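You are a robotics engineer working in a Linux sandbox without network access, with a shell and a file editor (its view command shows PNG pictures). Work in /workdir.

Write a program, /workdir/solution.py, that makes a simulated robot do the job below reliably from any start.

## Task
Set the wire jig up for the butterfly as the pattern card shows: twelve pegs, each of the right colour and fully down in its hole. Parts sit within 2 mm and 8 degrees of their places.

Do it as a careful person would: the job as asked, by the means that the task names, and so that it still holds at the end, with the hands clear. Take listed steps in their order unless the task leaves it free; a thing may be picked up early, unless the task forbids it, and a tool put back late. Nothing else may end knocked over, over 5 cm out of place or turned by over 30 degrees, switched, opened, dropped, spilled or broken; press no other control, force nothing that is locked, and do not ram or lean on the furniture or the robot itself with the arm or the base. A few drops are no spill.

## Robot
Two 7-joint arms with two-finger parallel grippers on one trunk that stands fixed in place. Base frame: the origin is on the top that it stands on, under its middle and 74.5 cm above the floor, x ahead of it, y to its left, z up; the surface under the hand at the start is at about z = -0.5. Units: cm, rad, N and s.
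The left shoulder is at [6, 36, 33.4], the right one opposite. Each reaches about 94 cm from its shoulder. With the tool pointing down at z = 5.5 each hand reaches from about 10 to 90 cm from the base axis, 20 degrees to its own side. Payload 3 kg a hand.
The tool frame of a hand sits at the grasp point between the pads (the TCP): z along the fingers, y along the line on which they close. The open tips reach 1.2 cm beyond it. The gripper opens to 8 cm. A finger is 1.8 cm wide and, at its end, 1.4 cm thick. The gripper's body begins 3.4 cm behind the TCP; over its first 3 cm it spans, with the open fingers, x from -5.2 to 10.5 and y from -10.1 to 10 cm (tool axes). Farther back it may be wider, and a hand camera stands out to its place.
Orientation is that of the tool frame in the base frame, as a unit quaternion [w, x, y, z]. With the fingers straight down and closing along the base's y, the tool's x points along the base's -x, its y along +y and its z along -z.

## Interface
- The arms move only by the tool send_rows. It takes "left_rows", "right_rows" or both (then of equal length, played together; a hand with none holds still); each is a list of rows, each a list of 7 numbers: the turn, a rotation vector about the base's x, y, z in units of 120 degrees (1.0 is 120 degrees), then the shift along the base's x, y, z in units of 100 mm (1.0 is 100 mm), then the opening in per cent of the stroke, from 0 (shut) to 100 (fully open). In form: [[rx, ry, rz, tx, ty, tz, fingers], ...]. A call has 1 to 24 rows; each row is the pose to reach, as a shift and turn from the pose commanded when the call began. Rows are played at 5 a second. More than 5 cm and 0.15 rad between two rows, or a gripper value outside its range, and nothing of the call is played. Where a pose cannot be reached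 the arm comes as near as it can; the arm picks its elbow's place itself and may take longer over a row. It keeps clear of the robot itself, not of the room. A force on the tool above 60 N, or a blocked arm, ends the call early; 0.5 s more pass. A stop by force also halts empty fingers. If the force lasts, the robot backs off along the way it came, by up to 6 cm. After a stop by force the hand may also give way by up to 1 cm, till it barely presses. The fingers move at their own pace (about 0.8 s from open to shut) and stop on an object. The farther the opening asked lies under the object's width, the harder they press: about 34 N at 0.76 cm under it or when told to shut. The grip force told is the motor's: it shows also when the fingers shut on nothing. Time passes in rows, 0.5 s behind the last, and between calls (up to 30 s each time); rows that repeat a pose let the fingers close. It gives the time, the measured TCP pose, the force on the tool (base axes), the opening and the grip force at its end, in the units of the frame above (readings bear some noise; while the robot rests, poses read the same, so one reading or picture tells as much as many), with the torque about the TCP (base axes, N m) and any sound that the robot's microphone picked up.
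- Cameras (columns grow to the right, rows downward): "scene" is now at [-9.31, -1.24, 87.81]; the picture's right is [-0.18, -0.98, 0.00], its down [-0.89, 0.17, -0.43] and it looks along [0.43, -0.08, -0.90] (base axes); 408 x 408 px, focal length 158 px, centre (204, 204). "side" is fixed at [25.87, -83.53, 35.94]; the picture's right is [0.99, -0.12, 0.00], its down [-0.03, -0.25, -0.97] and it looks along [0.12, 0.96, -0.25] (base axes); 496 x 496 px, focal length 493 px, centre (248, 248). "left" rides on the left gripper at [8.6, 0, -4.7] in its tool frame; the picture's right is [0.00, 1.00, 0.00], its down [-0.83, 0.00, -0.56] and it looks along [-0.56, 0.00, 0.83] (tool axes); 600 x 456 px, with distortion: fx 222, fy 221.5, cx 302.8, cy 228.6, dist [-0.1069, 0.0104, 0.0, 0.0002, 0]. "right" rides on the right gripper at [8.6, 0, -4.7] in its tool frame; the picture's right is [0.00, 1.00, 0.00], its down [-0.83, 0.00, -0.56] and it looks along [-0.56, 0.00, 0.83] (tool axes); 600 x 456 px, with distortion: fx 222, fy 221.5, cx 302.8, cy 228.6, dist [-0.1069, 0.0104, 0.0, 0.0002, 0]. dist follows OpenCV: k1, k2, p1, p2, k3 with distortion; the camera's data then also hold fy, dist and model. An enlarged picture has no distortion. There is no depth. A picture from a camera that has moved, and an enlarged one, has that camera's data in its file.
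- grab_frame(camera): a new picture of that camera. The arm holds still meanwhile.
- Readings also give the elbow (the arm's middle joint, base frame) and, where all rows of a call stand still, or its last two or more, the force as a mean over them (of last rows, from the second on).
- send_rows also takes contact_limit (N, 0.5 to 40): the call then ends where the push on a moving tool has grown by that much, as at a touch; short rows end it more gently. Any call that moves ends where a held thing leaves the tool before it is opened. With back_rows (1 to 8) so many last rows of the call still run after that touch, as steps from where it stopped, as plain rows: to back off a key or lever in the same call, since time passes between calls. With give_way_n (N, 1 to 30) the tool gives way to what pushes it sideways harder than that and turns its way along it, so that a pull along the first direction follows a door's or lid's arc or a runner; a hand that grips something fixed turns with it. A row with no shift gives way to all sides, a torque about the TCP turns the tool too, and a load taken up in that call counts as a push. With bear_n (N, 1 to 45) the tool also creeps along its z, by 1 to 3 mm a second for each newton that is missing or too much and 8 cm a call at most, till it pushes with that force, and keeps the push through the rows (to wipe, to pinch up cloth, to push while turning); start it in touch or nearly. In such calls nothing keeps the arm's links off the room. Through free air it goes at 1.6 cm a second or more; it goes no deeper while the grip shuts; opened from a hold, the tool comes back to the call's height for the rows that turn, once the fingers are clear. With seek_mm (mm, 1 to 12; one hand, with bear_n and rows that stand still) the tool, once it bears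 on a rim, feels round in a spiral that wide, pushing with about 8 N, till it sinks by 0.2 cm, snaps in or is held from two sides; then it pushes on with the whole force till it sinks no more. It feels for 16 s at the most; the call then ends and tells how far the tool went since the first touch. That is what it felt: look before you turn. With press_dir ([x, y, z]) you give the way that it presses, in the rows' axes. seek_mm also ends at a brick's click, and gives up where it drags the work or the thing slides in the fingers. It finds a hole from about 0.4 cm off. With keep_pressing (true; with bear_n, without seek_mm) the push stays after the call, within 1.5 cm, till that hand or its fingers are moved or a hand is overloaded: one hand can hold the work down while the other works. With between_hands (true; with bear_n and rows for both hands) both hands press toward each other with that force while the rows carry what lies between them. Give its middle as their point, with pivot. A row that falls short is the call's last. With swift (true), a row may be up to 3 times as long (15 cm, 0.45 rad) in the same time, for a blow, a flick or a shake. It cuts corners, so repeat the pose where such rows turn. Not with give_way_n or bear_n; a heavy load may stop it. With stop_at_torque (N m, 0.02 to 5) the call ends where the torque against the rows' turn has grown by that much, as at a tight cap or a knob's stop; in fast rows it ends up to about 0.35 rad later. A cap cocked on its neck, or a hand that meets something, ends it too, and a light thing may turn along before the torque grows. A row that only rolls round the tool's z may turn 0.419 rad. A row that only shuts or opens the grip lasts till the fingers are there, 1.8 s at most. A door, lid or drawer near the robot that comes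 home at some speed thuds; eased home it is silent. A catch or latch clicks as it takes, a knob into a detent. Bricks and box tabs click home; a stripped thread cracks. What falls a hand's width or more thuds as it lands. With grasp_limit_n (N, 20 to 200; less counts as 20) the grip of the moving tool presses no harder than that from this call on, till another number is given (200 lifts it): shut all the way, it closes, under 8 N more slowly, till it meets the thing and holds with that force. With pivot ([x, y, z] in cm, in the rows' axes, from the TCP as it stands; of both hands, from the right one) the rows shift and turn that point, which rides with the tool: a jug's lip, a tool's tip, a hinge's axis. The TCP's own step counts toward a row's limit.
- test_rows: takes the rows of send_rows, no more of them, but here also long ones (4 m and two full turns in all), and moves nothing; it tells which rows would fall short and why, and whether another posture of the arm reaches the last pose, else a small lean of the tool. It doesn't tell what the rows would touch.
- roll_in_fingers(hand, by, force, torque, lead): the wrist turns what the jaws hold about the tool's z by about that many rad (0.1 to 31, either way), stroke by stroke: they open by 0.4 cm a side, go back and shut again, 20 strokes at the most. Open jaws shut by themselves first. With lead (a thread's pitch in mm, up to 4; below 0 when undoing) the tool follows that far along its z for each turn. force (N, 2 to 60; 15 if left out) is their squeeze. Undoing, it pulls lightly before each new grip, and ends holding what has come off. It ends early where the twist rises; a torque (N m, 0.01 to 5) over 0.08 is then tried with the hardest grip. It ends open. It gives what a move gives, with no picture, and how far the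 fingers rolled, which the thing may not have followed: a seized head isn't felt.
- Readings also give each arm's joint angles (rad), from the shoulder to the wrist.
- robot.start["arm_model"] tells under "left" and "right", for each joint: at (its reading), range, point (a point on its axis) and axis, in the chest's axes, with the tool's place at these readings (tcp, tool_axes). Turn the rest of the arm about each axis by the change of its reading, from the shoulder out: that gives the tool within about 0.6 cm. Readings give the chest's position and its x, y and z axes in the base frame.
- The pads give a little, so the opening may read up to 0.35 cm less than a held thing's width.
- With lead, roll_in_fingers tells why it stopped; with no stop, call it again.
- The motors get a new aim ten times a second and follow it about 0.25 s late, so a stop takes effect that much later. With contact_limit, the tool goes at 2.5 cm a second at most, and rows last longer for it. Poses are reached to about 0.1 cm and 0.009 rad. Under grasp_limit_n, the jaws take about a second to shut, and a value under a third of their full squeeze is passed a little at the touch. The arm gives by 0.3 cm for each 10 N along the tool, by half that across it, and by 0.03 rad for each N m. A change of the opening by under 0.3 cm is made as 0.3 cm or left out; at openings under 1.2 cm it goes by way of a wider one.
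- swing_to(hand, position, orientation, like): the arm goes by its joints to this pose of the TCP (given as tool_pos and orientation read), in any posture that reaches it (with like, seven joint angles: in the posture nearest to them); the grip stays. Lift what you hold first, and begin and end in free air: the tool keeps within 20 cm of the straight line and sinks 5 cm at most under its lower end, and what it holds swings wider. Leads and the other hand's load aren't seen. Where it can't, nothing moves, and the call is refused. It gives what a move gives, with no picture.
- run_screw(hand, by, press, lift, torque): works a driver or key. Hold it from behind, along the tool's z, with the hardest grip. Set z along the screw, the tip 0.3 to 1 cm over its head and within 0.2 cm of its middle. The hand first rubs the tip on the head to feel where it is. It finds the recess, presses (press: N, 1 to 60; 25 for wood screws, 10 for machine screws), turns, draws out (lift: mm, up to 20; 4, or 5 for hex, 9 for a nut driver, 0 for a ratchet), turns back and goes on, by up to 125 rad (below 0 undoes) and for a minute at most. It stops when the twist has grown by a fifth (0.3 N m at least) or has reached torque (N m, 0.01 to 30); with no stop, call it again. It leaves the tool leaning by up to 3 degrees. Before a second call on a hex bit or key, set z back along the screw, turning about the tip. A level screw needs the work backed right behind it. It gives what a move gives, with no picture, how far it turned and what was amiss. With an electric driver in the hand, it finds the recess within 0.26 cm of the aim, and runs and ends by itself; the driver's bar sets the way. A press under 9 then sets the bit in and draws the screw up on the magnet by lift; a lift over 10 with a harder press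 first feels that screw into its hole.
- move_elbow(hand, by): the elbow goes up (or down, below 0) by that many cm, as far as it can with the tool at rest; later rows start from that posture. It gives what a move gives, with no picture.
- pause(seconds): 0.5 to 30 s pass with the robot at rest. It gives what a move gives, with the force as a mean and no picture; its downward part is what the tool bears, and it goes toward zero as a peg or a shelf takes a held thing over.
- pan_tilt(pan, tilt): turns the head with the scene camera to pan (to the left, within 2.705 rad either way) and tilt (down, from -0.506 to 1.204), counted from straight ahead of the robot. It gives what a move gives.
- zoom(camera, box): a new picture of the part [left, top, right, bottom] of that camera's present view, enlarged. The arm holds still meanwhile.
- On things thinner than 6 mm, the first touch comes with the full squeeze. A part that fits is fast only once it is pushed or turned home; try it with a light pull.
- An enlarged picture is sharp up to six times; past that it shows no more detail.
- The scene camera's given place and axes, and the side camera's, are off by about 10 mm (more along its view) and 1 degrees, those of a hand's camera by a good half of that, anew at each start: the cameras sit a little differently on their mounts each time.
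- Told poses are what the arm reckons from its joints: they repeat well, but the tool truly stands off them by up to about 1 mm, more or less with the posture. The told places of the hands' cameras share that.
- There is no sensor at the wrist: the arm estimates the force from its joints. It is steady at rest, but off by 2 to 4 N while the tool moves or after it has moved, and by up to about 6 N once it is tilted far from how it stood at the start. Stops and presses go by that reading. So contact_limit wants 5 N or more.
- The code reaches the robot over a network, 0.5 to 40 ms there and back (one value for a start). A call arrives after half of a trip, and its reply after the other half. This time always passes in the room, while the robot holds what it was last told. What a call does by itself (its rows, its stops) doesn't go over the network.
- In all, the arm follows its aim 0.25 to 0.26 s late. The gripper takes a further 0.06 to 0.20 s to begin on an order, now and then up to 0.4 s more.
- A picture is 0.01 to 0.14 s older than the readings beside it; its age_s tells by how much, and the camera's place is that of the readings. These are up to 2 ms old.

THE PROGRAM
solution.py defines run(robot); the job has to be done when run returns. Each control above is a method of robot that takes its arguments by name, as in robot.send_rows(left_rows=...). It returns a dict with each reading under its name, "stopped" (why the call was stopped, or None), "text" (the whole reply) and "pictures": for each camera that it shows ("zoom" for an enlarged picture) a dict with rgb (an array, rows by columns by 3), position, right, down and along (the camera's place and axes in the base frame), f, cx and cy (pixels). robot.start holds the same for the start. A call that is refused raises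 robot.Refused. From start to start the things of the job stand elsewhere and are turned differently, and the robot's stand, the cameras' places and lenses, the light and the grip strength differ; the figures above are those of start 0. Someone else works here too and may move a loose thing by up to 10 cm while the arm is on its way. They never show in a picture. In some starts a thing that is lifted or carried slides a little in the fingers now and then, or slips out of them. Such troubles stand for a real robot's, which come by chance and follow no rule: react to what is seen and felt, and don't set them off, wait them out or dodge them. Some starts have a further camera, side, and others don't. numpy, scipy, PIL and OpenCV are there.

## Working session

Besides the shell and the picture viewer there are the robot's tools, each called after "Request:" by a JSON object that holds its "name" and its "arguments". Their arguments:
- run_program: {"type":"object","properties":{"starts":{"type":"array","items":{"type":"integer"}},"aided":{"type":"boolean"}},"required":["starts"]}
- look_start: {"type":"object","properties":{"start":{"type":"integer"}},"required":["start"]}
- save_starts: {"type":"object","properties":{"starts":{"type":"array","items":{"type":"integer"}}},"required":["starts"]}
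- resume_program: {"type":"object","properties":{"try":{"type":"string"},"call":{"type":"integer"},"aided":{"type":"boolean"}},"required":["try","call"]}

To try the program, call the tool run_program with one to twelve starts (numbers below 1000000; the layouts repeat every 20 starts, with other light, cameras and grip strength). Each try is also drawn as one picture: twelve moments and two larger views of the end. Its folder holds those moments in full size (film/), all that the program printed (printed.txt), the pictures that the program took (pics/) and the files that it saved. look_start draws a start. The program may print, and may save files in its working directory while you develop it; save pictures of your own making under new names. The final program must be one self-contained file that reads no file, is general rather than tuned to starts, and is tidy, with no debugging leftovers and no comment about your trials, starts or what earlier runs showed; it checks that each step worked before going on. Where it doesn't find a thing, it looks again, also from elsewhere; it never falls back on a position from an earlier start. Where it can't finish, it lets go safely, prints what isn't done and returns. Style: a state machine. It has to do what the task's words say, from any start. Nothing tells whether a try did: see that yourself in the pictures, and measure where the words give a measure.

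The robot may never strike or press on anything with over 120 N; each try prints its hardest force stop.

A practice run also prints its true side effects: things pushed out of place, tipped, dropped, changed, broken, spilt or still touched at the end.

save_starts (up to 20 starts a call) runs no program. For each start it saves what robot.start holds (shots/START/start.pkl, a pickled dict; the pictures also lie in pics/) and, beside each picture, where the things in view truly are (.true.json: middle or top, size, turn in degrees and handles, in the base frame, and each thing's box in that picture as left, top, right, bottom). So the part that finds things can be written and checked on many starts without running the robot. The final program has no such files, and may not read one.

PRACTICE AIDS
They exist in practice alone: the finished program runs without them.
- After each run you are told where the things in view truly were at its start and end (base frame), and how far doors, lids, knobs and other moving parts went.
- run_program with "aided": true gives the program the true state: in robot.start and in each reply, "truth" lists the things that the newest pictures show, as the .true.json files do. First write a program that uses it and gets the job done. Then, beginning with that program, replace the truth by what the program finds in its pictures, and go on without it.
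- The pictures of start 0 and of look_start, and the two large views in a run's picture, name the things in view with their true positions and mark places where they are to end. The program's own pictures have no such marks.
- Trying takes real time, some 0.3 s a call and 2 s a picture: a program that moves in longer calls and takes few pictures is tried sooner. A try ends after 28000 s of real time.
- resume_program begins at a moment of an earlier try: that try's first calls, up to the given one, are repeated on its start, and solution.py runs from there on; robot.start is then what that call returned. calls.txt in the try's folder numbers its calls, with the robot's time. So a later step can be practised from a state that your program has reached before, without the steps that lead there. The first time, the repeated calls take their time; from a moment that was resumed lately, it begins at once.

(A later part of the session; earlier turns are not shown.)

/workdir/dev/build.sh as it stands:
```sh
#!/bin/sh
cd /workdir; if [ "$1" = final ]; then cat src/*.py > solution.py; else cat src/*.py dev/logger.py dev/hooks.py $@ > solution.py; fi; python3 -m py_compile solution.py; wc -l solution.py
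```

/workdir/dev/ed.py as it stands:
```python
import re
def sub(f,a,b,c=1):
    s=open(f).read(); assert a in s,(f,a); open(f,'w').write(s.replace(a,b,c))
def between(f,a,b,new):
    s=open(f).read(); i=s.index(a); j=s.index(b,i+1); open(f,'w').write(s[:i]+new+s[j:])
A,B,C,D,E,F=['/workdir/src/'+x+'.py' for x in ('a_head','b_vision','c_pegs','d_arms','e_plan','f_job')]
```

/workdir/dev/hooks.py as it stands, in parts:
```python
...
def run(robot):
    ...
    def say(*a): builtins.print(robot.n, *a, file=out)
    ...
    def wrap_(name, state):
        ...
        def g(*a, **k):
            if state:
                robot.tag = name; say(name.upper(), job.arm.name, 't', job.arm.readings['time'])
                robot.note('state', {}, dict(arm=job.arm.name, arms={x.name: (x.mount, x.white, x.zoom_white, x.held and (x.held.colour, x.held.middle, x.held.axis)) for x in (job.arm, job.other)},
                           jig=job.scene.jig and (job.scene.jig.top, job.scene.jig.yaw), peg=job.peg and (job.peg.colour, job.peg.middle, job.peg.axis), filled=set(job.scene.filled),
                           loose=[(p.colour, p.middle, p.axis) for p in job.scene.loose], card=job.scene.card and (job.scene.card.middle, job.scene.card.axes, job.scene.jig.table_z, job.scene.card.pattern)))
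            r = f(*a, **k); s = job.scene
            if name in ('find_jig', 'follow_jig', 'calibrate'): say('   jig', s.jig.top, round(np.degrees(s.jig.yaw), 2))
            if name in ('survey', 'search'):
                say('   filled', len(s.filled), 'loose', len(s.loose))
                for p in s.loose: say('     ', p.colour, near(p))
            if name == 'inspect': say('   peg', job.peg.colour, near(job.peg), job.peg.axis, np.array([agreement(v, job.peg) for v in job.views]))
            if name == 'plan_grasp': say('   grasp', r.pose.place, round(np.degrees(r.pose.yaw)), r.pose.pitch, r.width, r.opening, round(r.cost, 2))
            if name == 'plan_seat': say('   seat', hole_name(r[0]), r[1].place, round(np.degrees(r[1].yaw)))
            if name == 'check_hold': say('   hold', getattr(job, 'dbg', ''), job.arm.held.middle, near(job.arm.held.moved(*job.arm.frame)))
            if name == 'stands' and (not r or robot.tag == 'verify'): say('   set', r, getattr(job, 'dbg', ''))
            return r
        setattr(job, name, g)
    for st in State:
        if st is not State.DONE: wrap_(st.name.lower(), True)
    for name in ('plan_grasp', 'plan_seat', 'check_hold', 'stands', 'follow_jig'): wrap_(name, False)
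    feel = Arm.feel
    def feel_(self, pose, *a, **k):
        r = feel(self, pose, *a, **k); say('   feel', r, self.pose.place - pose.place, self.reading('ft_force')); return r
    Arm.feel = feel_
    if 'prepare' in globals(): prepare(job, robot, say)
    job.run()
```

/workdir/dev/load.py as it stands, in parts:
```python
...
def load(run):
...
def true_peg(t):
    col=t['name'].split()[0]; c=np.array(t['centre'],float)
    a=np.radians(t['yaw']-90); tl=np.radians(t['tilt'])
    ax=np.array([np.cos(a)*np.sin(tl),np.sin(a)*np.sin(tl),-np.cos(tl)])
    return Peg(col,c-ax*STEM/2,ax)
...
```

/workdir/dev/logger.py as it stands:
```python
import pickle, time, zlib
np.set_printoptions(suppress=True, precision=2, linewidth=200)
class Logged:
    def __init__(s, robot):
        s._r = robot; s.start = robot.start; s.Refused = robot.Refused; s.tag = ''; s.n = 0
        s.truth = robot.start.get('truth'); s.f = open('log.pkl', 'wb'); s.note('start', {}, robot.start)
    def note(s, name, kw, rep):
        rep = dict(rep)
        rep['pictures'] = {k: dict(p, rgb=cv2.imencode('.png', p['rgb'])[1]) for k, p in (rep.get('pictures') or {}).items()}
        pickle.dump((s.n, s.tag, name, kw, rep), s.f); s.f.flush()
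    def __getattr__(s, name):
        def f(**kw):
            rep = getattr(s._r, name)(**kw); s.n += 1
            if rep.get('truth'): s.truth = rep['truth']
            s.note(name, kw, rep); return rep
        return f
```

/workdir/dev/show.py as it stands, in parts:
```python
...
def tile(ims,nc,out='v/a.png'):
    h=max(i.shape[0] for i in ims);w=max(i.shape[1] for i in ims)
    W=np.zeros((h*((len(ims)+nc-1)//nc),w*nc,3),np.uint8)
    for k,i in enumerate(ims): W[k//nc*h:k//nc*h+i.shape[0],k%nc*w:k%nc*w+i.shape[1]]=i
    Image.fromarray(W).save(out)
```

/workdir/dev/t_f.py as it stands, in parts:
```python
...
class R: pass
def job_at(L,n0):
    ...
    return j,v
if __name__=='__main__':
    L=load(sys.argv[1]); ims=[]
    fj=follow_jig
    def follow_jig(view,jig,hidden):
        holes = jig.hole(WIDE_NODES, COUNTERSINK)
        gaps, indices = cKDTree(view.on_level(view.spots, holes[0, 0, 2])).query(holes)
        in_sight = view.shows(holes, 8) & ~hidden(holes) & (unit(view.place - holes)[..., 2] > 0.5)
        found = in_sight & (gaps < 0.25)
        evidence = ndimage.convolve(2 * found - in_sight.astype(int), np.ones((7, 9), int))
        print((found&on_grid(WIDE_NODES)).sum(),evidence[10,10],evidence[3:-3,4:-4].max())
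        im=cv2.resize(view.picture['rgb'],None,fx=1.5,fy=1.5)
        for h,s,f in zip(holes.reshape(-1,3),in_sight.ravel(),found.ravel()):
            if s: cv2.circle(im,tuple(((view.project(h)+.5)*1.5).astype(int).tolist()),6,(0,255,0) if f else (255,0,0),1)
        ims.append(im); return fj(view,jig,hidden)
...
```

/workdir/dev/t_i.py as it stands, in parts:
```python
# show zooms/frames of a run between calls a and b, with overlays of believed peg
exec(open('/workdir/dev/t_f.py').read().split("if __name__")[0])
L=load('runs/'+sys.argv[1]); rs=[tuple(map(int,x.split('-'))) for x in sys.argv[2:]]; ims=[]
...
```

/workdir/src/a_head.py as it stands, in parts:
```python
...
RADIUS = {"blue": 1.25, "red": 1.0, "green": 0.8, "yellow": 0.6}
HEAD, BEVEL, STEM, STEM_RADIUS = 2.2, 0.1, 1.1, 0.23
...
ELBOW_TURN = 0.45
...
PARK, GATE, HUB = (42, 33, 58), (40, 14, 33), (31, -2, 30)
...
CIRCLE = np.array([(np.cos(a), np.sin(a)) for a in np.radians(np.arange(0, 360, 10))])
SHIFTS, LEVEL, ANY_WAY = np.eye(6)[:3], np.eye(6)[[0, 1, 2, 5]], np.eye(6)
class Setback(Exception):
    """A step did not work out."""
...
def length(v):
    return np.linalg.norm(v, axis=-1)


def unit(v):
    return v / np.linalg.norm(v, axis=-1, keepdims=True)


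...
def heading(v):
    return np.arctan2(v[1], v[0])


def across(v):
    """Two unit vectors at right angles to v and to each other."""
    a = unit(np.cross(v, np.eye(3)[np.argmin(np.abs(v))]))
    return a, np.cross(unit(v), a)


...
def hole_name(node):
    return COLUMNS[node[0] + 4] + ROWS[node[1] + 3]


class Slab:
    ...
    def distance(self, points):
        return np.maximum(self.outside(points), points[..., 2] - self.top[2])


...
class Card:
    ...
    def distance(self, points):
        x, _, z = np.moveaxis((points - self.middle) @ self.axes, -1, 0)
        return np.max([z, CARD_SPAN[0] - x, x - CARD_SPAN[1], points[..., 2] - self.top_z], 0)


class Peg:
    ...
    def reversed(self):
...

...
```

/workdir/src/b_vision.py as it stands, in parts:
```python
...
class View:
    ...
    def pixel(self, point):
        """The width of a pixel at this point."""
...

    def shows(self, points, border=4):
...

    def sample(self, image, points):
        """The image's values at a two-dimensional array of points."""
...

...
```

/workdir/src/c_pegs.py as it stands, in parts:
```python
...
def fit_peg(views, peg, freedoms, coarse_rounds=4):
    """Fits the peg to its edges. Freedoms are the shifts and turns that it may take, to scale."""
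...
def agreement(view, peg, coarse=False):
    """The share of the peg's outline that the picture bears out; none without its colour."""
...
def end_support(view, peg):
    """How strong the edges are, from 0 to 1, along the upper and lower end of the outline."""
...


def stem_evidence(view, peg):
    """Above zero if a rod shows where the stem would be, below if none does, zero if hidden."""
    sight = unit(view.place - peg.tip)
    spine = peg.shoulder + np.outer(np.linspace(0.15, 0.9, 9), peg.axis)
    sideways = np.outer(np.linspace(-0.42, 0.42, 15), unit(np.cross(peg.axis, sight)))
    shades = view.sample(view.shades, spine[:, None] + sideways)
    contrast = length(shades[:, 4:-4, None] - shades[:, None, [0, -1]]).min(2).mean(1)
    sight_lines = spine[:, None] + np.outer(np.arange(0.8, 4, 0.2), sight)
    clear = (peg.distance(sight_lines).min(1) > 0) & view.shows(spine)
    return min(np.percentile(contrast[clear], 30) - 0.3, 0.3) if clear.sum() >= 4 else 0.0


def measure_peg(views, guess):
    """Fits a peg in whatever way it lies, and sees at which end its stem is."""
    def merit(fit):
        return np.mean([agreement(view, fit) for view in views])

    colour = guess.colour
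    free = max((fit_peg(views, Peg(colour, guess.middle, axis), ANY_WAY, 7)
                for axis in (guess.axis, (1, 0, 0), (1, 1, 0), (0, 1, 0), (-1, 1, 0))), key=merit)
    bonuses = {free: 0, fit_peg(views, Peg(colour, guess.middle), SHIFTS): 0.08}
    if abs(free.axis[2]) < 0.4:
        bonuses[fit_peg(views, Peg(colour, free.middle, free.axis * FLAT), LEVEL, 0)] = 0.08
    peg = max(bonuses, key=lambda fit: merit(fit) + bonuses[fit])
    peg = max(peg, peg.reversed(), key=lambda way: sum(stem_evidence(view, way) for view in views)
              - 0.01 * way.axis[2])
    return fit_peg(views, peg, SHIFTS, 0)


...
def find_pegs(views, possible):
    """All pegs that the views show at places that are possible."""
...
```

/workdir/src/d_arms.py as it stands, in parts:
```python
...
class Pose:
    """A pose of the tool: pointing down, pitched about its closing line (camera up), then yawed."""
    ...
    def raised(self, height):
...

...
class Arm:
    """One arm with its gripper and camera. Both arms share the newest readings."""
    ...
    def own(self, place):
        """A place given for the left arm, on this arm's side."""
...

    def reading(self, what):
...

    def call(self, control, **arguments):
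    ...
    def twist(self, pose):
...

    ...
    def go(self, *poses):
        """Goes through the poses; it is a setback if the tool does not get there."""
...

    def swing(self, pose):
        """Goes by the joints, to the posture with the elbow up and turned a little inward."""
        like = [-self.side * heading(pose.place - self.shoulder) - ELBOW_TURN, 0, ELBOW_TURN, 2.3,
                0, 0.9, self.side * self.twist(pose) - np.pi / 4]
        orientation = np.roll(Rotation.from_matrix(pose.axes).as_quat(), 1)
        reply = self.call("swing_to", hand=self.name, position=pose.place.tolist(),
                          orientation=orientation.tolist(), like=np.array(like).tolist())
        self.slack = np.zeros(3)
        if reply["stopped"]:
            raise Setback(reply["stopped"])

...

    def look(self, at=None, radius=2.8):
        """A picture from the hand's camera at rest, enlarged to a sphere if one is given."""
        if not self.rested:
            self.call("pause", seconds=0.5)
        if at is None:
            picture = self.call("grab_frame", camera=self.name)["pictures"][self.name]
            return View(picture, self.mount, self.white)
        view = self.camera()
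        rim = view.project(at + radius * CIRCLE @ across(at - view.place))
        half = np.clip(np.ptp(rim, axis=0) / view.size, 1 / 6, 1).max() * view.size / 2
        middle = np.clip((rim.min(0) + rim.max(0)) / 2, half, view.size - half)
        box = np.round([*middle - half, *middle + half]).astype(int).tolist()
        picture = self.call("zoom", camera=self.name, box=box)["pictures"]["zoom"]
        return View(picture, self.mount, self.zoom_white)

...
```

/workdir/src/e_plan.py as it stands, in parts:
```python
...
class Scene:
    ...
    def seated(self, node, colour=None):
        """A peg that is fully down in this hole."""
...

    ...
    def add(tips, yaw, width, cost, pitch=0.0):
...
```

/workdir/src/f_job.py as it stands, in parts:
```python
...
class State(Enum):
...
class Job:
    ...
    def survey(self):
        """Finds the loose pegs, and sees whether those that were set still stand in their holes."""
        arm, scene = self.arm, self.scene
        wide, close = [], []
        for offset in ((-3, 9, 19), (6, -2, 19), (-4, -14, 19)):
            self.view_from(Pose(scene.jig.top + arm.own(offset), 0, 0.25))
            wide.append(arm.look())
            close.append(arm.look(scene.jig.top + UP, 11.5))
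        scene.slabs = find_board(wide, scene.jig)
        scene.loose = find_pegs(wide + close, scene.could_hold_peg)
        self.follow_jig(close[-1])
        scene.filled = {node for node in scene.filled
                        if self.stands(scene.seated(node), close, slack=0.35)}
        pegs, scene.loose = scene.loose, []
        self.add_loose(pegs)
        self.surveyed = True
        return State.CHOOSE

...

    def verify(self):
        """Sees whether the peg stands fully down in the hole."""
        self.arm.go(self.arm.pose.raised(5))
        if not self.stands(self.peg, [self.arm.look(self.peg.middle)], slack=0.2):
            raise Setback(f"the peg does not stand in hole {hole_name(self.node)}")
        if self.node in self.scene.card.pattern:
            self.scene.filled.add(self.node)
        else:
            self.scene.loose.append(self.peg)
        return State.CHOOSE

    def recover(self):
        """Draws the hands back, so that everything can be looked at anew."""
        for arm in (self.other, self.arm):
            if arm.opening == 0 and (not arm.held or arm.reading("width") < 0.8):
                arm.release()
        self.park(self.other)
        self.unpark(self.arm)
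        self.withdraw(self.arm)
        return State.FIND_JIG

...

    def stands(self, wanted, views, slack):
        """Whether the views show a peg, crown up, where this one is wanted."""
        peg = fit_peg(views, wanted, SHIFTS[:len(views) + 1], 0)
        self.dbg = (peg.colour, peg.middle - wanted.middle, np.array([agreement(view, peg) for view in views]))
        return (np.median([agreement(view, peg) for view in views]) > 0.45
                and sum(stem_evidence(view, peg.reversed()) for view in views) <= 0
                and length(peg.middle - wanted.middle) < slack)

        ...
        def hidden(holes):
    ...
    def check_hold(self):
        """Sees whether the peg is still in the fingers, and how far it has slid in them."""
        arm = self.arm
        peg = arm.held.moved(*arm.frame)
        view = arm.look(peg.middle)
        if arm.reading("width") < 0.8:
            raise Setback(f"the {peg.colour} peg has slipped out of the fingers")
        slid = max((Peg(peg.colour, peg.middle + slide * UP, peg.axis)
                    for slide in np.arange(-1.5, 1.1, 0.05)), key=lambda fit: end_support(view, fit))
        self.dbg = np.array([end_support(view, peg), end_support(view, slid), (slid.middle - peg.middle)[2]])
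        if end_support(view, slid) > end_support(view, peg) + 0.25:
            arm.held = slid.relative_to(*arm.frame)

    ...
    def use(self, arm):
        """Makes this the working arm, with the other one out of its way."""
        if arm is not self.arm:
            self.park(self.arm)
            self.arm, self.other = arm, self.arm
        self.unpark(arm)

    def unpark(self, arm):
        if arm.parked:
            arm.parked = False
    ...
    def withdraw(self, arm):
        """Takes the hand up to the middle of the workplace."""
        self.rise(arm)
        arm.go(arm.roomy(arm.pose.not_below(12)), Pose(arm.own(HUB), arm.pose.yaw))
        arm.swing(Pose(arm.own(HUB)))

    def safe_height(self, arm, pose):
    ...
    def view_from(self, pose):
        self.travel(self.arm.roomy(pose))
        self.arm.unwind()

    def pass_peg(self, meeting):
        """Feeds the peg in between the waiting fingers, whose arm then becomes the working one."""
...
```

View /workdir/v/a.png

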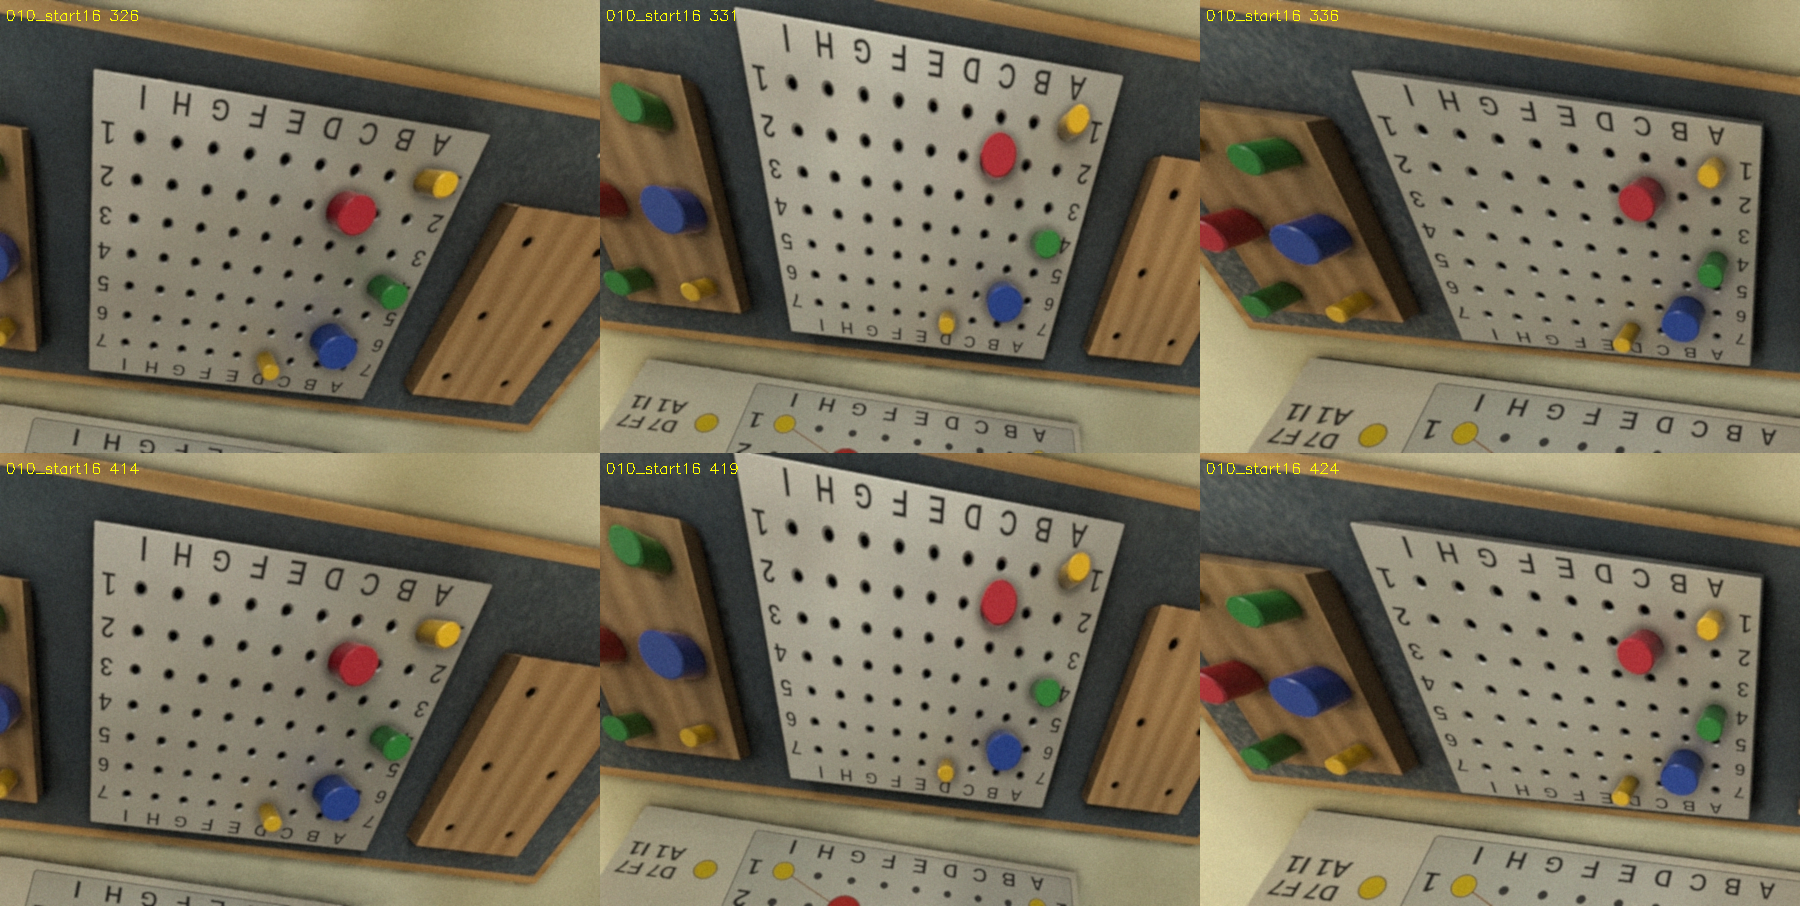

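```bash
cd /workdir && cat > dev/t_st.py <<'E'
exec(open('/workdir/dev/t_f.py').read().split("if __name__")[0])
ims=[]
for run in sorted(glob.glob('runs/011_*')):
    L=load(run); k=0
    for e in L:
        if e[2]=='zoom' and e[1] in('inspect','verify','survey'):
            for t in e[4].get('truth') or []:
                if 'jig peg' in t['name'] and t['tilt']>150 and (k<1 or e[1]=='survey'):
                    j,v=job_at(L,e[0])
                    k+=1; im=v.picture['rgb'].copy(); cv2.putText(im,f'{run[5:]} {e[0]} {t["tilt"]}',(5,20),0,0.5,(255,255,0),1); ims.append(im)
tile(ims[:6],3)
E
python3 dev/t_st.py
```

```text
(no output)
```

View /workdir/v/a.png

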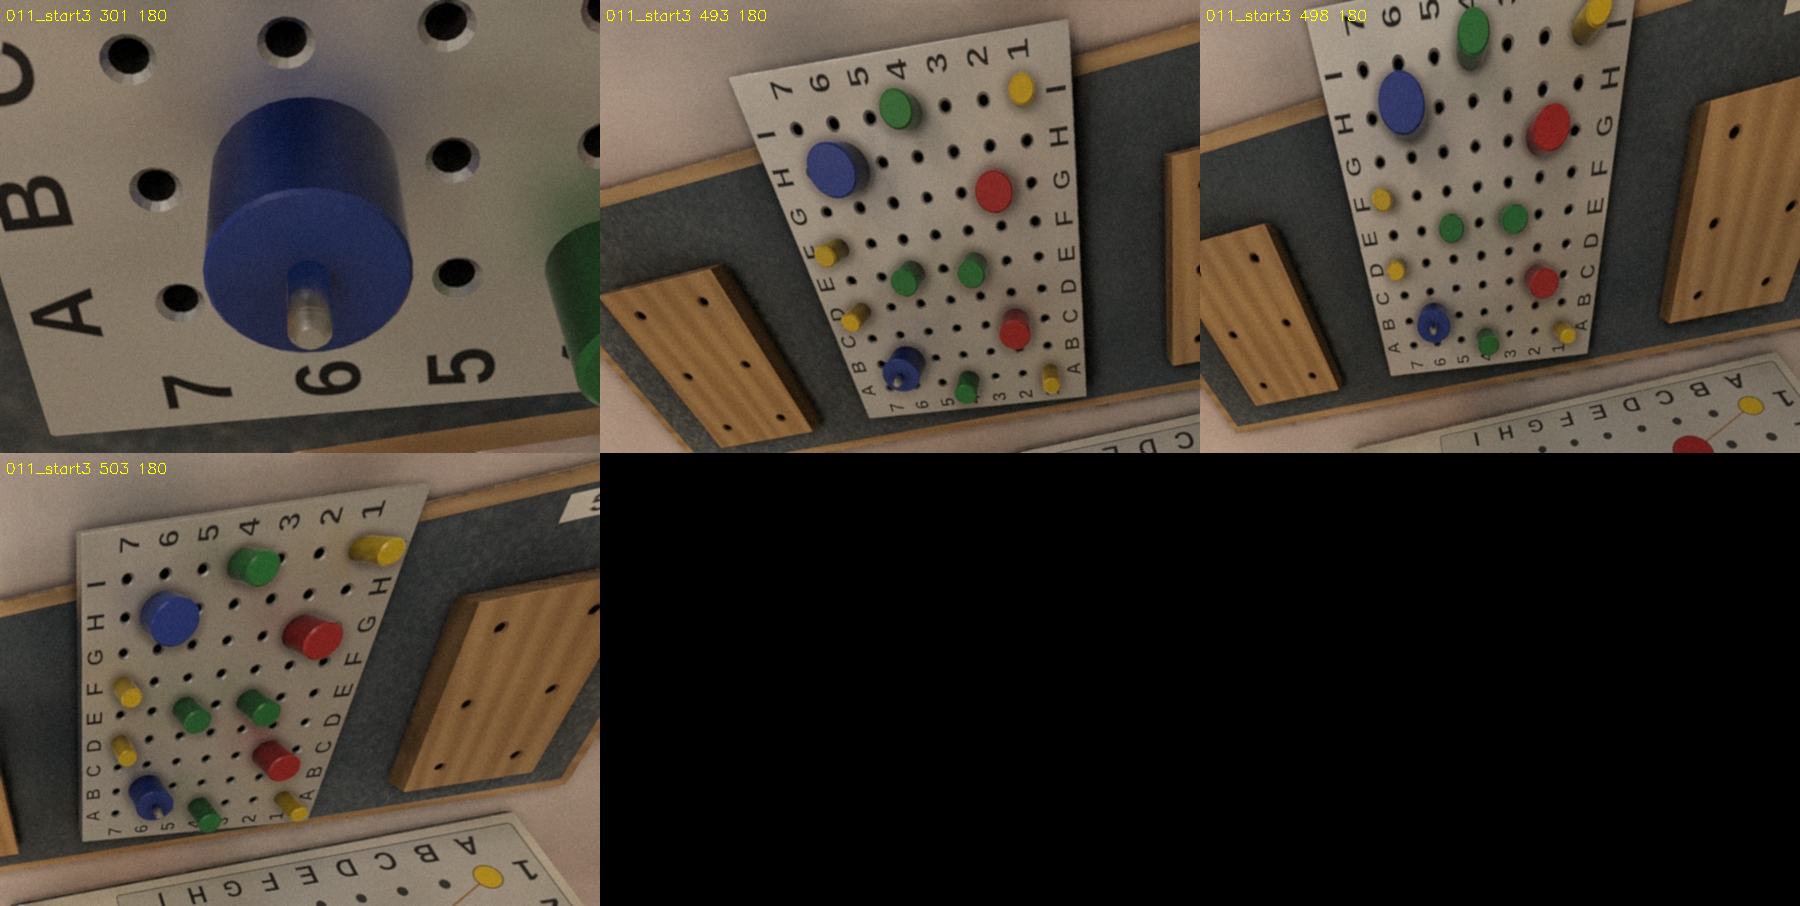

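```bash
cd /workdir && cat > dev/t_st.py <<'E'
exec(open('/workdir/dev/t_f.py').read().split("if __name__")[0])
def uneven(view,peg):
    disc = peg.shoulder + np.linspace(0, peg.radius-0.25, 6)[1:, None, None] * (CIRCLE @ across(peg.axis))
    sh = view.sample(view.shades, disc).reshape(-1,3)
    return np.percentile(length(sh-np.median(sh,0)),90)
rows=[]
for run in sorted(glob.glob('runs/01[12]_*')):
    L=load(run); vs=[]
    for e in L:
        if e[2]=='state':
            if vs:
                T=[true_peg(t) for t in tr if 'jig peg' in t['name']]; t=min(T,key=lambda p:length(p.middle-j.peg.middle))
                p=fit_peg(vs,t,SHIFTS[:len(vs)+1],0)
                for v in vs:
                    for q,has in((p,1),(p.reversed(),0)):
                        f=unit(v.place-q.tip)@q.axis
                        if f>0.2: rows.append((run[5:],e[0],q.colour,has,round(f,2),round(uneven(v,q),2),round(stem_evidence(v,q),2)))
            vs=[]
        if e[2]=='zoom' and e[1] in('inspect','verify'):
            j,v=job_at(L,e[0]); vs.append(v); tr=e[4]['truth']
for r in rows:
    if r[3] or r[5]>0.16 or r[6]>0: print(*r)
for c in RADIUS: print(c,np.percentile([r[5] for r in rows if r[2]==c and not r[3]],[50,90,99,100]))
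E
python3 dev/t_st.py
```

```text
011_start14 260 red 0 0.49 0.21 -0.19
011_start14 477 red 1 0.33 0.77 0.01
011_start14 477 red 1 0.52 1.1 0.12
011_start14 579 red 0 0.31 0.98 -0.22
011_start14 579 red 0 0.46 0.86 -0.22
011_start14 785 red 1 0.35 1.2 0.19
011_start14 785 red 1 0.51 1.62 0.22
011_start14 825 red 1 0.34 1.57 0.13
011_start14 825 red 1 0.51 1.54 0.3
011_start14 860 red 1 0.34 1.41 0.12
011_start14 860 red 1 0.52 1.54 0.3
011_start14 896 red 1 0.35 1.36 0.12
011_start14 896 red 1 0.51 1.53 0.3
011_start16 258 green 1 0.3 1.23 0.3
011_start16 258 green 1 0.5 1.27 0.3
011_start3 260 blue 0 0.55 0.18 -0.29
011_start3 301 blue 1 0.75 0.71 0.3
011_start5 589 yellow 0 0.7 0.17 -0.23
011_start8 216 yellow 0 0.7 0.22 -0.28
011_start8 447 yellow 0 0.25 1.68 -0.26
011_start8 447 yellow 0 0.41 1.17 -0.28
011_start8 520 yellow 1 0.28 0.88 0.05
011_start8 553 yellow 0 0.7 0.22 -0.27
011_start8 575 yellow 0 0.69 0.17 -0.27
011_start8 584 yellow 1 0.27 0.85 0.01
011_start8 584 yellow 1 0.48 1.45 0.14
011_start8 608 yellow 1 0.34 1.03 0.05
011_start8 608 yellow 1 0.55 1.48 -0.01
011_start8 751 yellow 0 0.71 0.17 -0.12
011_start8 773 yellow 0 0.68 0.17 -0.22
011_start8 853 yellow 0 0.69 0.19 -0.27
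011_start8 875 yellow 0 0.7 0.21 -0.27
011_start8 885 yellow 0 0.68 0.17 -0.25
011_start8 907 yellow 0 0.68 0.19 -0.21
011_start8 964 yellow 0 0.63 0.21 0.05
011_start8 997 yellow 0 0.7 0.2 -0.27
011_start8 1019 yellow 0 0.68 0.18 -0.27
011_start8 1028 yellow 0 0.9 0.23 -0.13
011_start8 1028 yellow 0 0.68 0.19 -0.25
011_start8 1050 yellow 0 0.68 0.18 -0.25
011_start8 1059 yellow 0 0.71 0.2 0.2
011_start8 1093 yellow 0 0.74 0.09 0.19
011_start8 1209 yellow 0 0.7 0.18 -0.24
011_start8 1234 yellow 0 0.7 0.2 -0.26
011_start8 1265 yellow 0 0.68 0.18 -0.19
011_start8 1287 yellow 0 0.68 0.19 -0.24
011_start8 1380 yellow 0 0.68 0.18 -0.23
011_start8 1402 yellow 0 0.7 0.18 -0.24
011_start8 1427 yellow 0 0.7 0.18 -0.27
011_start8 1449 yellow 0 0.67 0.2 -0.27
011_start8 1458 yellow 0 0.68 0.18 -0.22
011_start8 1480 yellow 0 0.68 0.2 -0.23
011_start8 1505 yellow 0 0.7 0.23 -0.28
011_start8 1527 yellow 0 0.67 0.17 -0.27
011_start8 1536 yellow 0 0.91 0.19 -0.22
011_start8 1536 yellow 0 0.68 0.17 -0.18
011_start8 1558 yellow 0 0.69 0.19 -0.26
011_start8 1654 yellow 0 0.68 0.17 -0.18
011_start8 1676 yellow 0 0.69 0.18 -0.23
011_start8 1701 yellow 0 0.69 0.21 -0.26
011_start8 1723 yellow 0 0.68 0.2 -0.27
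011_start8 1747 yellow 0 0.69 0.19 -0.27
011_start8 1769 yellow 0 0.68 0.19 -0.27
011_start8 1778 yellow 0 0.68 0.2 -0.24
011_start8 1800 yellow 0 0.69 0.17 -0.21
011_start8 1824 yellow 0 0.7 0.21 -0.27
011_start8 1846 yellow 0 0.68 0.19 -0.25
011_start8 1877 yellow 0 0.68 0.18 -0.19
011_start8 1901 yellow 0 0.7 0.2 -0.28
011_start8 1923 yellow 0 0.7 0.21 -0.27
011_start8 1932 yellow 0 0.71 0.19 -0.21
011_start8 1954 yellow 0 0.69 0.18 -0.24
011_start8 1979 yellow 0 0.68 0.2 -0.2
011_start8 2001 yellow 0 0.68 0.19 -0.22
011_start8 2025 yellow 0 0.72 0.18 -0.2
011_start8 2047 yellow 0 0.68 0.21 -0.22
011_start9 260 blue 1 0.28 0.31 -0.27
011_start9 260 blue 1 0.5 0.53 -0.25
012_start1 274 yellow 0 0.82 0.1 0.16
012_start1 477 yellow 0 0.81 0.08 0.3
012_start14 208 red 0 0.3 0.18 -0.22
012_start14 208 red 0 0.5 0.21 -0.21
012_start14 273 red 1 0.36 1.03 0.3
012_start14 273 red 1 0.53 1.34 0.3
012_start3 275 blue 1 0.36 1.62 0.3
012_start3 275 blue 1 0.37 1.54 0.3
012_start3 275 blue 1 0.59 1.68 0.3
012_start5 317 blue 0 0.28 0.19 -0.27
012_start5 562 yellow 0 0.8 0.05 0.3
012_start5 635 blue 1 0.41 0.93 0.3
012_start5 635 blue 1 0.66 1.23 0.3
012_start8 228 yellow 0 0.68 0.21 -0.28
012_start8 274 yellow 0 0.82 0.18 -0.2
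012_start8 294 yellow 0 0.71 0.18 -0.23
012_start8 456 yellow 0 0.82 0.19 -0.17
012_start8 546 yellow 0 0.28 1.05 -0.28
012_start8 546 yellow 0 0.45 1.3 -0.28
012_start8 583 yellow 0 0.72 0.18 0.18
012_start8 624 yellow 0 0.82 0.21 -0.19
012_start8 624 yellow 0 0.71 0.18 0.14
012_start8 644 yellow 0 0.69 0.18 0.18
012_start8 685 yellow 0 0.82 0.19 -0.2
012_start8 685 yellow 0 0.71 0.2 0.26
012_start8 705 yellow 0 0.69 0.2 0.18
012_start8 746 yellow 0 0.82 0.24 -0.22
012_start8 746 yellow 0 0.71 0.17 0.18
012_start8 766 yellow 0 0.69 0.18 0.03
012_start8 807 yellow 0 0.82 0.2 -0.23
012_start8 807 yellow 0 0.71 0.17 0.05
012_start8 827 yellow 0 0.69 0.17 0.2
012_start8 868 yellow 0 0.82 0.19 -0.22
012_start8 868 yellow 0 0.71 0.2 0.19
012_start8 888 yellow 0 0.68 0.19 0.3
012_start8 929 yellow 0 0.82 0.22 -0.19
012_start8 929 yellow 0 0.82 0.17 -0.22
012_start8 929 yellow 0 0.71 0.17 0.19
012_start8 949 yellow 0 0.69 0.15 0.18
012_start8 1007 yellow 0 0.74 0.15 0.28
012_start8 1086 yellow 0 0.82 0.2 -0.17
012_start9 243 blue 0 0.31 1.92 -0.2
012_start9 243 blue 0 0.31 2.4 -0.22
012_start9 243 blue 0 0.53 2.51 -0.08
blue [0.07 0.13 2.41 2.51]
red [0.07 0.13 0.86 0.98]
green [0.05 0.08 0.1  0.13]
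yellow [0.09 0.19 0.61 1.68]
```

```bash
cd /workdir && cat > dev/e5.py <<'E'
exec(open('/workdir/dev/ed.py').read())
between(C,'def stem_evidence','def measure_peg','''def stem_evidence(view, peg):
    """Above zero if the stem shows where it would be, below if it does not, zero if it is hidden.

    From its own end it shows as a mark on the head's plain face, from the side as a rod.
    """
    sight = unit(view.place - peg.tip)
    if sight @ peg.axis > 0.45:
        radii = np.linspace(0, peg.radius - 0.22 - 2 * view.pixel(peg.tip), 6)[1:, None, None]
        face = view.sample(view.shades, peg.shoulder + radii * (CIRCLE @ across(peg.axis)))
        return min(np.percentile(length(face - np.median(face, (0, 1))), 90) - 0.35, 0.3)
    spine = peg.shoulder + np.outer(np.linspace(0.15, 0.9, 9), peg.axis)
    sideways = np.outer(np.linspace(-0.42, 0.42, 15), unit(np.cross(peg.axis, sight)))
    shades = view.sample(view.shades, spine[:, None] + sideways)
    contrast = length(shades[:, 4:-4, None] - shades[:, None, [0, -1]]).min(2).mean(1)
    sight_lines = spine[:, None] + np.outer(np.arange(0.8, 4, 0.2), sight)
    clear = (peg.distance(sight_lines).min(1) > 0) & view.shows(spine)
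    return min(np.percentile(contrast[clear], 30) - 0.3, 0.3) if clear.sum() >= 4 else 0.0


''')
between(D,'    def swing(self','    def look(self','''    def swing(self, pose, share=1.0):
        """Goes by the joints, this far toward the posture with the elbow up and a little inward."""
        joints = self.reading("joint angles")
        easy = [-self.side * heading(pose.place - self.shoulder) - ELBOW_TURN, 0, ELBOW_TURN, 2.3,
                0, 0.9, self.side * self.twist(pose) - np.pi / 4]
        orientation = np.roll(Rotation.from_matrix(pose.axes).as_quat(), 1)
        reply = self.call("swing_to", hand=self.name, position=pose.place.tolist(),
                          orientation=orientation.tolist(),
                          like=(joints + share * (easy - joints)).tolist())
        self.slack = np.zeros(3)
        if reply["stopped"]:
            raise Setback(reply["stopped"])

    @property
    def wound_up(self):
        """Whether the elbow has drifted so that it could swing out to the side."""
        return not -0.55 < self.reading("joint angles")[2] - ELBOW_TURN < 0.6

    def unwind(self):
        """Brings the elbow back bit by bit, with the tool staying where it is."""
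        pose = self.pose
        for share in (0.3, 0.5, 1.0) if self.wound_up else ():
            with suppress(Setback):
                self.swing(pose, share)

''')
sub(F,'''            self.arm, self.other = arm, self.arm
        self.unpark(arm)
''','''            self.arm, self.other = arm, self.arm
        self.unpark(arm)
        if arm.wound_up:
            self.withdraw(arm)
''')
sub(F,'''        arm.swing(Pose(arm.own(HUB)))
''','''        arm.unwind()
        arm.swing(Pose(arm.own(HUB)))
''')
sub(F,'''        for offset in ((-3, 9, 19), (6, -2, 19), (-4, -14, 19)):''','''        for offset in ((-4, -14, 19), (-3, 9, 19), (6, -2, 19)):''')
between(F,'    def verify(self','    def recover','''    def verify(self):
        """Sees whether the peg stands fully down in the hole, crown up."""
        arm, scene = self.arm, self.scene
        scene.loose.append(self.peg)
        arm.go(arm.pose.raised(5))
        self.follow_jig(arm.look())
        peg = scene.seated(self.node, self.peg.colour)
        view = arm.look(peg.middle)
        if not stands([view], peg, slack=0.2) or stem_evidence(view, peg.reversed()) > 0:
            raise Setback(f"the peg does not stand in hole {hole_name(self.node)}")
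        if self.node in scene.card.pattern:
            scene.loose.pop()
            scene.filled.add(self.node)
        return State.CHOOSE

''')
between(F,'    def stands(self','    def follow_jig','')
sub(F,'''        scene.filled = {node for node in scene.filled
                        if self.stands(scene.seated(node), close, slack=0.35)}''','''        scene.filled = {node for node in scene.filled if stands(close, scene.seated(node), 0.35)}''')
sub(C,'def measure_peg','''def stands(views, wanted, slack):
    """Whether the views show a peg where this one is wanted."""
    peg = fit_peg(views, wanted, SHIFTS[:len(views) + 1], 0)
    return (np.median([agreement(view, peg) for view in views]) > 0.45
            and length(peg.middle - wanted.middle) < slack)


def measure_peg''')
sub(F,'''        self.dbg = np.array([end_support(view, peg), end_support(view, slid), (slid.middle - peg.middle)[2]])
''','')
H='/workdir/dev/hooks.py'
sub(H,"            if name == 'stands' and (not r or robot.tag == 'verify'): say('   set', r, getattr(job, 'dbg', ''))\n","")
sub(H,"'check_hold', 'stands', ","'check_hold', ")
sub(H,"    feel = Arm.feel\n","""    stands_ = stands
    def stands__(views, wanted, slack):
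        r = stands_(views, wanted, slack)
        if not r or robot.tag == 'verify':
            p = fit_peg(views, wanted, SHIFTS[:len(views) + 1], 0); say('   set', r, p.colour, p.middle - wanted.middle, np.array([agreement(v, p) for v in views]), round(stem_evidence(views[0], wanted.reversed()), 2))
        return r
    globals()['stands'] = stands__
    feel = Arm.feel
""")
E
python3 dev/e5.py && cat > dev/t_sv.py <<'E'
exec(open('/workdir/dev/t_f.py').read().split("if __name__")[0])
for run in sys.argv[1:]:
    L=load(run); vs=[]; T={}; k=0
    for e in L:
        if e[2]=='state':
            if vs and k<3:
                k+=1; t0=time.time(); P=find_pegs(vs[::2]+vs[1::2],j.scene.could_hold_peg); out=[]
                for t in T.values():
                    c=[p for p in P if t['name'].startswith(p.colour) and length(p.middle-t['centre'])<1.5]
                    if not c: out.append(('MISSING',t['name'],t['centre'])); continue
                    p=c[0]; P.remove(p); err=p.middle+p.axis*STEM/2-t['centre']
                    if length(err)>0.35 or abs(np.degrees(p.tilt)-t['tilt'])>15: out.append((p.colour,err,round(np.degrees(p.tilt)),t['tilt']))
                print(run[5:],e[0],len(T),round(time.time()-t0,1),out,[('EXTRA',p.colour,p.middle) for p in P])
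            vs=[]; T={}
        if e[2] in('zoom','grab_frame') and e[1]=='survey':
            j,v=job_at(L,e[0]); vs.append(v)
            for t in e[4]['truth']:
                if 'jig peg' in t['name']: T[tuple(np.round(t['centre']))]=t
E
python3 dev/t_sv.py runs/012* runs/011_start3 | sed 's/array//g'
```

```text
012_start1 96 12 0.4 [('MISSING', 'blue jig peg', [33.6, -16.7, 2.9]), ('MISSING', 'red jig peg', [34.2, 15.5, 2.9]), ('MISSING', 'red jig peg', [33.5, -21.5, 2.9]), ('MISSING', 'green jig peg', [39.0, 15.4, 2.9]), ('MISSING', 'green jig peg', [38.3, -21.6, 2.9]), ('MISSING', 'green jig peg', [30.3, 23.2, 2.4]), ('MISSING', 'green jig peg', [28.8, -16.6, 2.9]), ('MISSING', 'yellow jig peg', [29.3, -24.6, 2.4]), ('MISSING', 'yellow jig peg', [34.3, 20.3, 2.9]), ('MISSING', 'yellow jig peg', [38.4, -16.8, 2.9])] []
012_start1 514 12 2.7 [] []
012_start12 96 12 0.3 [('MISSING', 'blue jig peg', [13.2, 14.6, 1.7]), ('MISSING', 'blue jig peg', [31.8, -14.4, 2.2]), ('MISSING', 'red jig peg', [33.0, -19.1, 2.2]), ('MISSING', 'green jig peg', [28.4, 17.9, 2.2]), ('MISSING', 'green jig peg', [37.7, -17.9, 2.2]), ('MISSING', 'green jig peg', [17.8, 22.9, 1.7]), ('MISSING', 'green jig peg', [27.2, -15.6, 2.2]), ('MISSING', 'yellow jig peg', [27.2, 22.6, 2.2]), ('MISSING', 'yellow jig peg', [28.4, -20.3, 2.2]), ('MISSING', 'yellow jig peg', [22.6, 21.4, 2.2]), ('MISSING', 'yellow jig peg', [36.5, -13.2, 2.2])] []
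012_start12 567 12 2.8 [] []
012_start14 96 12 0.8 [('MISSING', 'blue jig peg', [27.1, -12.6, 2.2]), ('MISSING', 'red jig peg', [26.7, -17.4, 2.2]), ('MISSING', 'green jig peg', [34.7, 19.0, 2.2]), ('MISSING', 'green jig peg', [31.5, -17.8, 2.2]), ('MISSING', 'green jig peg', [25.5, 24.7, 2.2]), ('MISSING', 'green jig peg', [22.3, -12.2, 2.2]), ('MISSING', 'yellow jig peg', [35.1, 23.8, 2.2]), ('MISSING', 'yellow jig peg', [31.9, -13.0, 2.2])] []
012_start14 257 12 1.2 [('MISSING', 'blue jig peg', [27.1, -12.6, 2.2]), ('MISSING', 'red jig peg', [26.7, -17.4, 2.2]), ('MISSING', 'green jig peg', [31.5, -17.8, 2.2]), ('MISSING', 'green jig peg', [22.3, -12.2, 2.2]), ('MISSING', 'yellow jig peg', [35.1, 23.8, 2.2]), ('MISSING', 'yellow jig peg', [31.9, -13.0, 2.2])] []
012_start14 596 12 2.8 [] []
012_start19 96 12 0.3 [('MISSING', 'blue jig peg', [33.2, -4.5, 2.9]), ('MISSING', 'red jig peg', [29.4, 27.5, 2.9]), ('MISSING', 'red jig peg', [33.7, -9.3, 2.9]), ('MISSING', 'green jig peg', [34.2, 28.1, 2.9]), ('MISSING', 'green jig peg', [38.5, -8.7, 2.9]), ('MISSING', 'green jig peg', [24.1, 31.7, 2.9]), ('MISSING', 'green jig peg', [28.4, -5.0, 2.9]), ('MISSING', 'yellow jig peg', [37.1, 30.2, 2.4]), ('MISSING', 'yellow jig peg', [29.0, -9.8, 2.9]), ('MISSING', 'yellow jig peg', [28.9, 32.3, 2.9]), ('MISSING', 'yellow jig peg', [37.9, -3.9, 2.9])] []
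012_start19 412 12 2.1 [('MISSING', 'blue jig peg', [33.1, -4.3, 2.9]), ('MISSING', 'red jig peg', [33.6, -9.1, 2.9]), ('MISSING', 'green jig peg', [38.4, -8.5, 2.9]), ('MISSING', 'yellow jig peg', [37.9, -3.8, 2.9])] []
012_start19 546 12 3.8 [('MISSING', 'green jig peg', [38.4, -8.5, 2.9]), ('yellow', ([ 0.28, -0.66,  0.09]), 23, 0)] []
012_start3 96 12 0.3 [('MISSING', 'blue jig peg', [36.2, -13.0, 2.5]), ('MISSING', 'red jig peg', [29.6, 18.5, 2.5]), ('MISSING', 'red jig peg', [37.2, -17.7, 2.5]), ('MISSING', 'green jig peg', [34.3, 19.5, 2.5]), ('MISSING', 'green jig peg', [41.9, -16.7, 2.5]), ('MISSING', 'green jig peg', [23.9, 22.3, 2.5]), ('MISSING', 'green jig peg', [31.5, -14.0, 2.5]), ('MISSING', 'yellow jig peg', [33.3, 24.2, 2.5]), ('MISSING', 'yellow jig peg', [32.5, -18.6, 2.5]), ('MISSING', 'yellow jig peg', [28.6, 23.2, 2.5]), ('MISSING', 'yellow jig peg', [40.9, -12.0, 2.5])] []
012_start3 527 12 2.5 [] []
012_start5 96 12 0.8 [('MISSING', 'blue jig peg', [27.1, -8.4, 2.9]), ('MISSING', 'red jig peg', [27.3, -13.2, 2.9]), ('MISSING', 'green jig peg', [30.4, 24.0, 2.9]), ('MISSING', 'green jig peg', [32.1, -13.0, 2.9]), ('MISSING', 'green jig peg', [20.6, 28.4, 2.9]), ('MISSING', 'green jig peg', [22.3, -8.6, 2.9]), ('MISSING', 'yellow jig peg', [31.9, -8.2, 2.9])] []
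012_start5 376 12 1.3 [('MISSING', 'blue jig peg', [27.1, -8.4, 2.9]), ('MISSING', 'red jig peg', [27.3, -13.2, 2.9]), ('MISSING', 'green jig peg', [32.1, -13.0, 2.9]), ('MISSING', 'green jig peg', [22.3, -8.6, 2.9]), ('MISSING', 'yellow jig peg', [31.9, -8.2, 2.9])] []
012_start5 725 12 2.5 [] []
012_start8 96 12 0.6 [('MISSING', 'blue jig peg', [24.4, -17.1, 2.4]), ('MISSING', 'red jig peg', [31.6, 14.3, 2.4]), ('MISSING', 'green jig peg', [36.3, 13.2, 2.4]), ('MISSING', 'green jig peg', [28.0, -22.8, 2.4]), ('MISSING', 'green jig peg', [29.8, 22.5, 1.9]), ('MISSING', 'green jig peg', [19.8, -16.0, 2.4]), ('MISSING', 'yellow jig peg', [37.4, 17.9, 2.4]), ('yellow', ([-0.24, -1.05, -0.08]), 56, 90), ('MISSING', 'yellow jig peg', [29.1, -18.1, 2.4])] []
012_start8 426 12 1.9 [('MISSING', 'green jig peg', [28.0, -22.8, 2.4]), ('yellow', ([-0.07,  0.02,  0.85]), 171, 0), ('yellow', ([-0.24, -1.02, -0.14]), 60, 90), ('MISSING', 'yellow jig peg', [29.1, -18.2, 2.4])] []
012_start8 611 12 2.1 [] []
012_start9 97 12 0.5 [('MISSING', 'blue jig peg', [32.7, -22.1, 2.5]), ('MISSING', 'red jig peg', [33.1, 10.1, 2.5]), ('MISSING', 'red jig peg', [32.7, -26.9, 2.5]), ('MISSING', 'green jig peg', [37.9, 10.0, 2.5]), ('MISSING', 'green jig peg', [37.5, -27.0, 2.5]), ('MISSING', 'green jig peg', [28.4, 14.9, 2.5]), ('MISSING', 'green jig peg', [27.9, -22.1, 2.5]), ('MISSING', 'yellow jig peg', [33.2, 14.9, 2.5]), ('MISSING', 'yellow jig peg', [37.5, -22.2, 2.5])] []
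012_start9 532 12 2.2 [] []
011_start3 92 12 0.5 [('MISSING', 'blue jig peg', [36.2, -13.0, 2.5]), ('MISSING', 'red jig peg', [29.6, 18.5, 2.5]), ('MISSING', 'red jig peg', [37.2, -17.7, 2.5]), ('MISSING', 'green jig peg', [34.3, 19.5, 2.5]), ('MISSING', 'green jig peg', [41.9, -16.7, 2.5]), ('MISSING', 'green jig peg', [23.9, 22.3, 2.5]), ('MISSING', 'green jig peg', [31.5, -14.0, 2.5]), ('MISSING', 'yellow jig peg', [32.5, -18.6, 2.5]), ('MISSING', 'yellow jig peg', [40.9, -12.0, 2.5])] []
011_start3 503 12 2.4 [] []
```

```bash
cd /workdir && sed -i 's/k+=1; t0=time.time(); /k+=1; t0=time.time(); j.scene.slabs=find_board(vs[::2],j.scene.jig); /' dev/t_sv.py && python3 dev/t_sv.py runs/012* runs/011_start3 | sed 's/array//g'
```

```text
012_start1 96 12 3.0 [] []
012_start1 514 12 3.6 [] []
012_start12 96 12 2.9 [] []
012_start12 567 12 3.7 [] []
012_start14 96 12 3.0 [] []
012_start14 257 12 3.1 [('yellow', ([-0.04, -0.26,  0.28]), 5, 0)] []
012_start14 596 12 3.6 [] []
012_start19 96 12 3.0 [] []
012_start19 412 12 3.5 [('MISSING', 'green jig peg', [38.4, -8.5, 2.9])] []
012_start19 546 12 4.6 [('yellow', ([ 0.28, -0.66,  0.09]), 23, 0)] []
012_start3 96 12 2.7 [] []
012_start3 527 12 2.7 [] []
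012_start5 96 12 2.3 [] []
012_start5 376 12 2.4 [] []
012_start5 725 12 2.9 [] []
012_start8 96 12 2.9 [('yellow', ([ 0.  , -0.02,  1.05]), 180, 0), ('yellow', ([-0.24, -1.05, -0.08]), 56, 90)] []
012_start8 426 12 2.9 [('yellow', ([-0.07,  0.02,  0.85]), 171, 0), ('yellow', ([-0.24, -1.02, -0.14]), 60, 90)] []
012_start8 611 12 2.8 [] []
012_start9 97 12 2.4 [] []
012_start9 532 12 3.1 [] []
011_start3 92 12 2.8 [] []
011_start3 503 12 3.1 [] []
```

```bash
cd /workdir && dev/build.sh && df -h . | tail -1 && du -sh runs
```

```text
1538 solution.py
/dev/vda        252G  4.3G   77G   6% /
2.5G	runs
```

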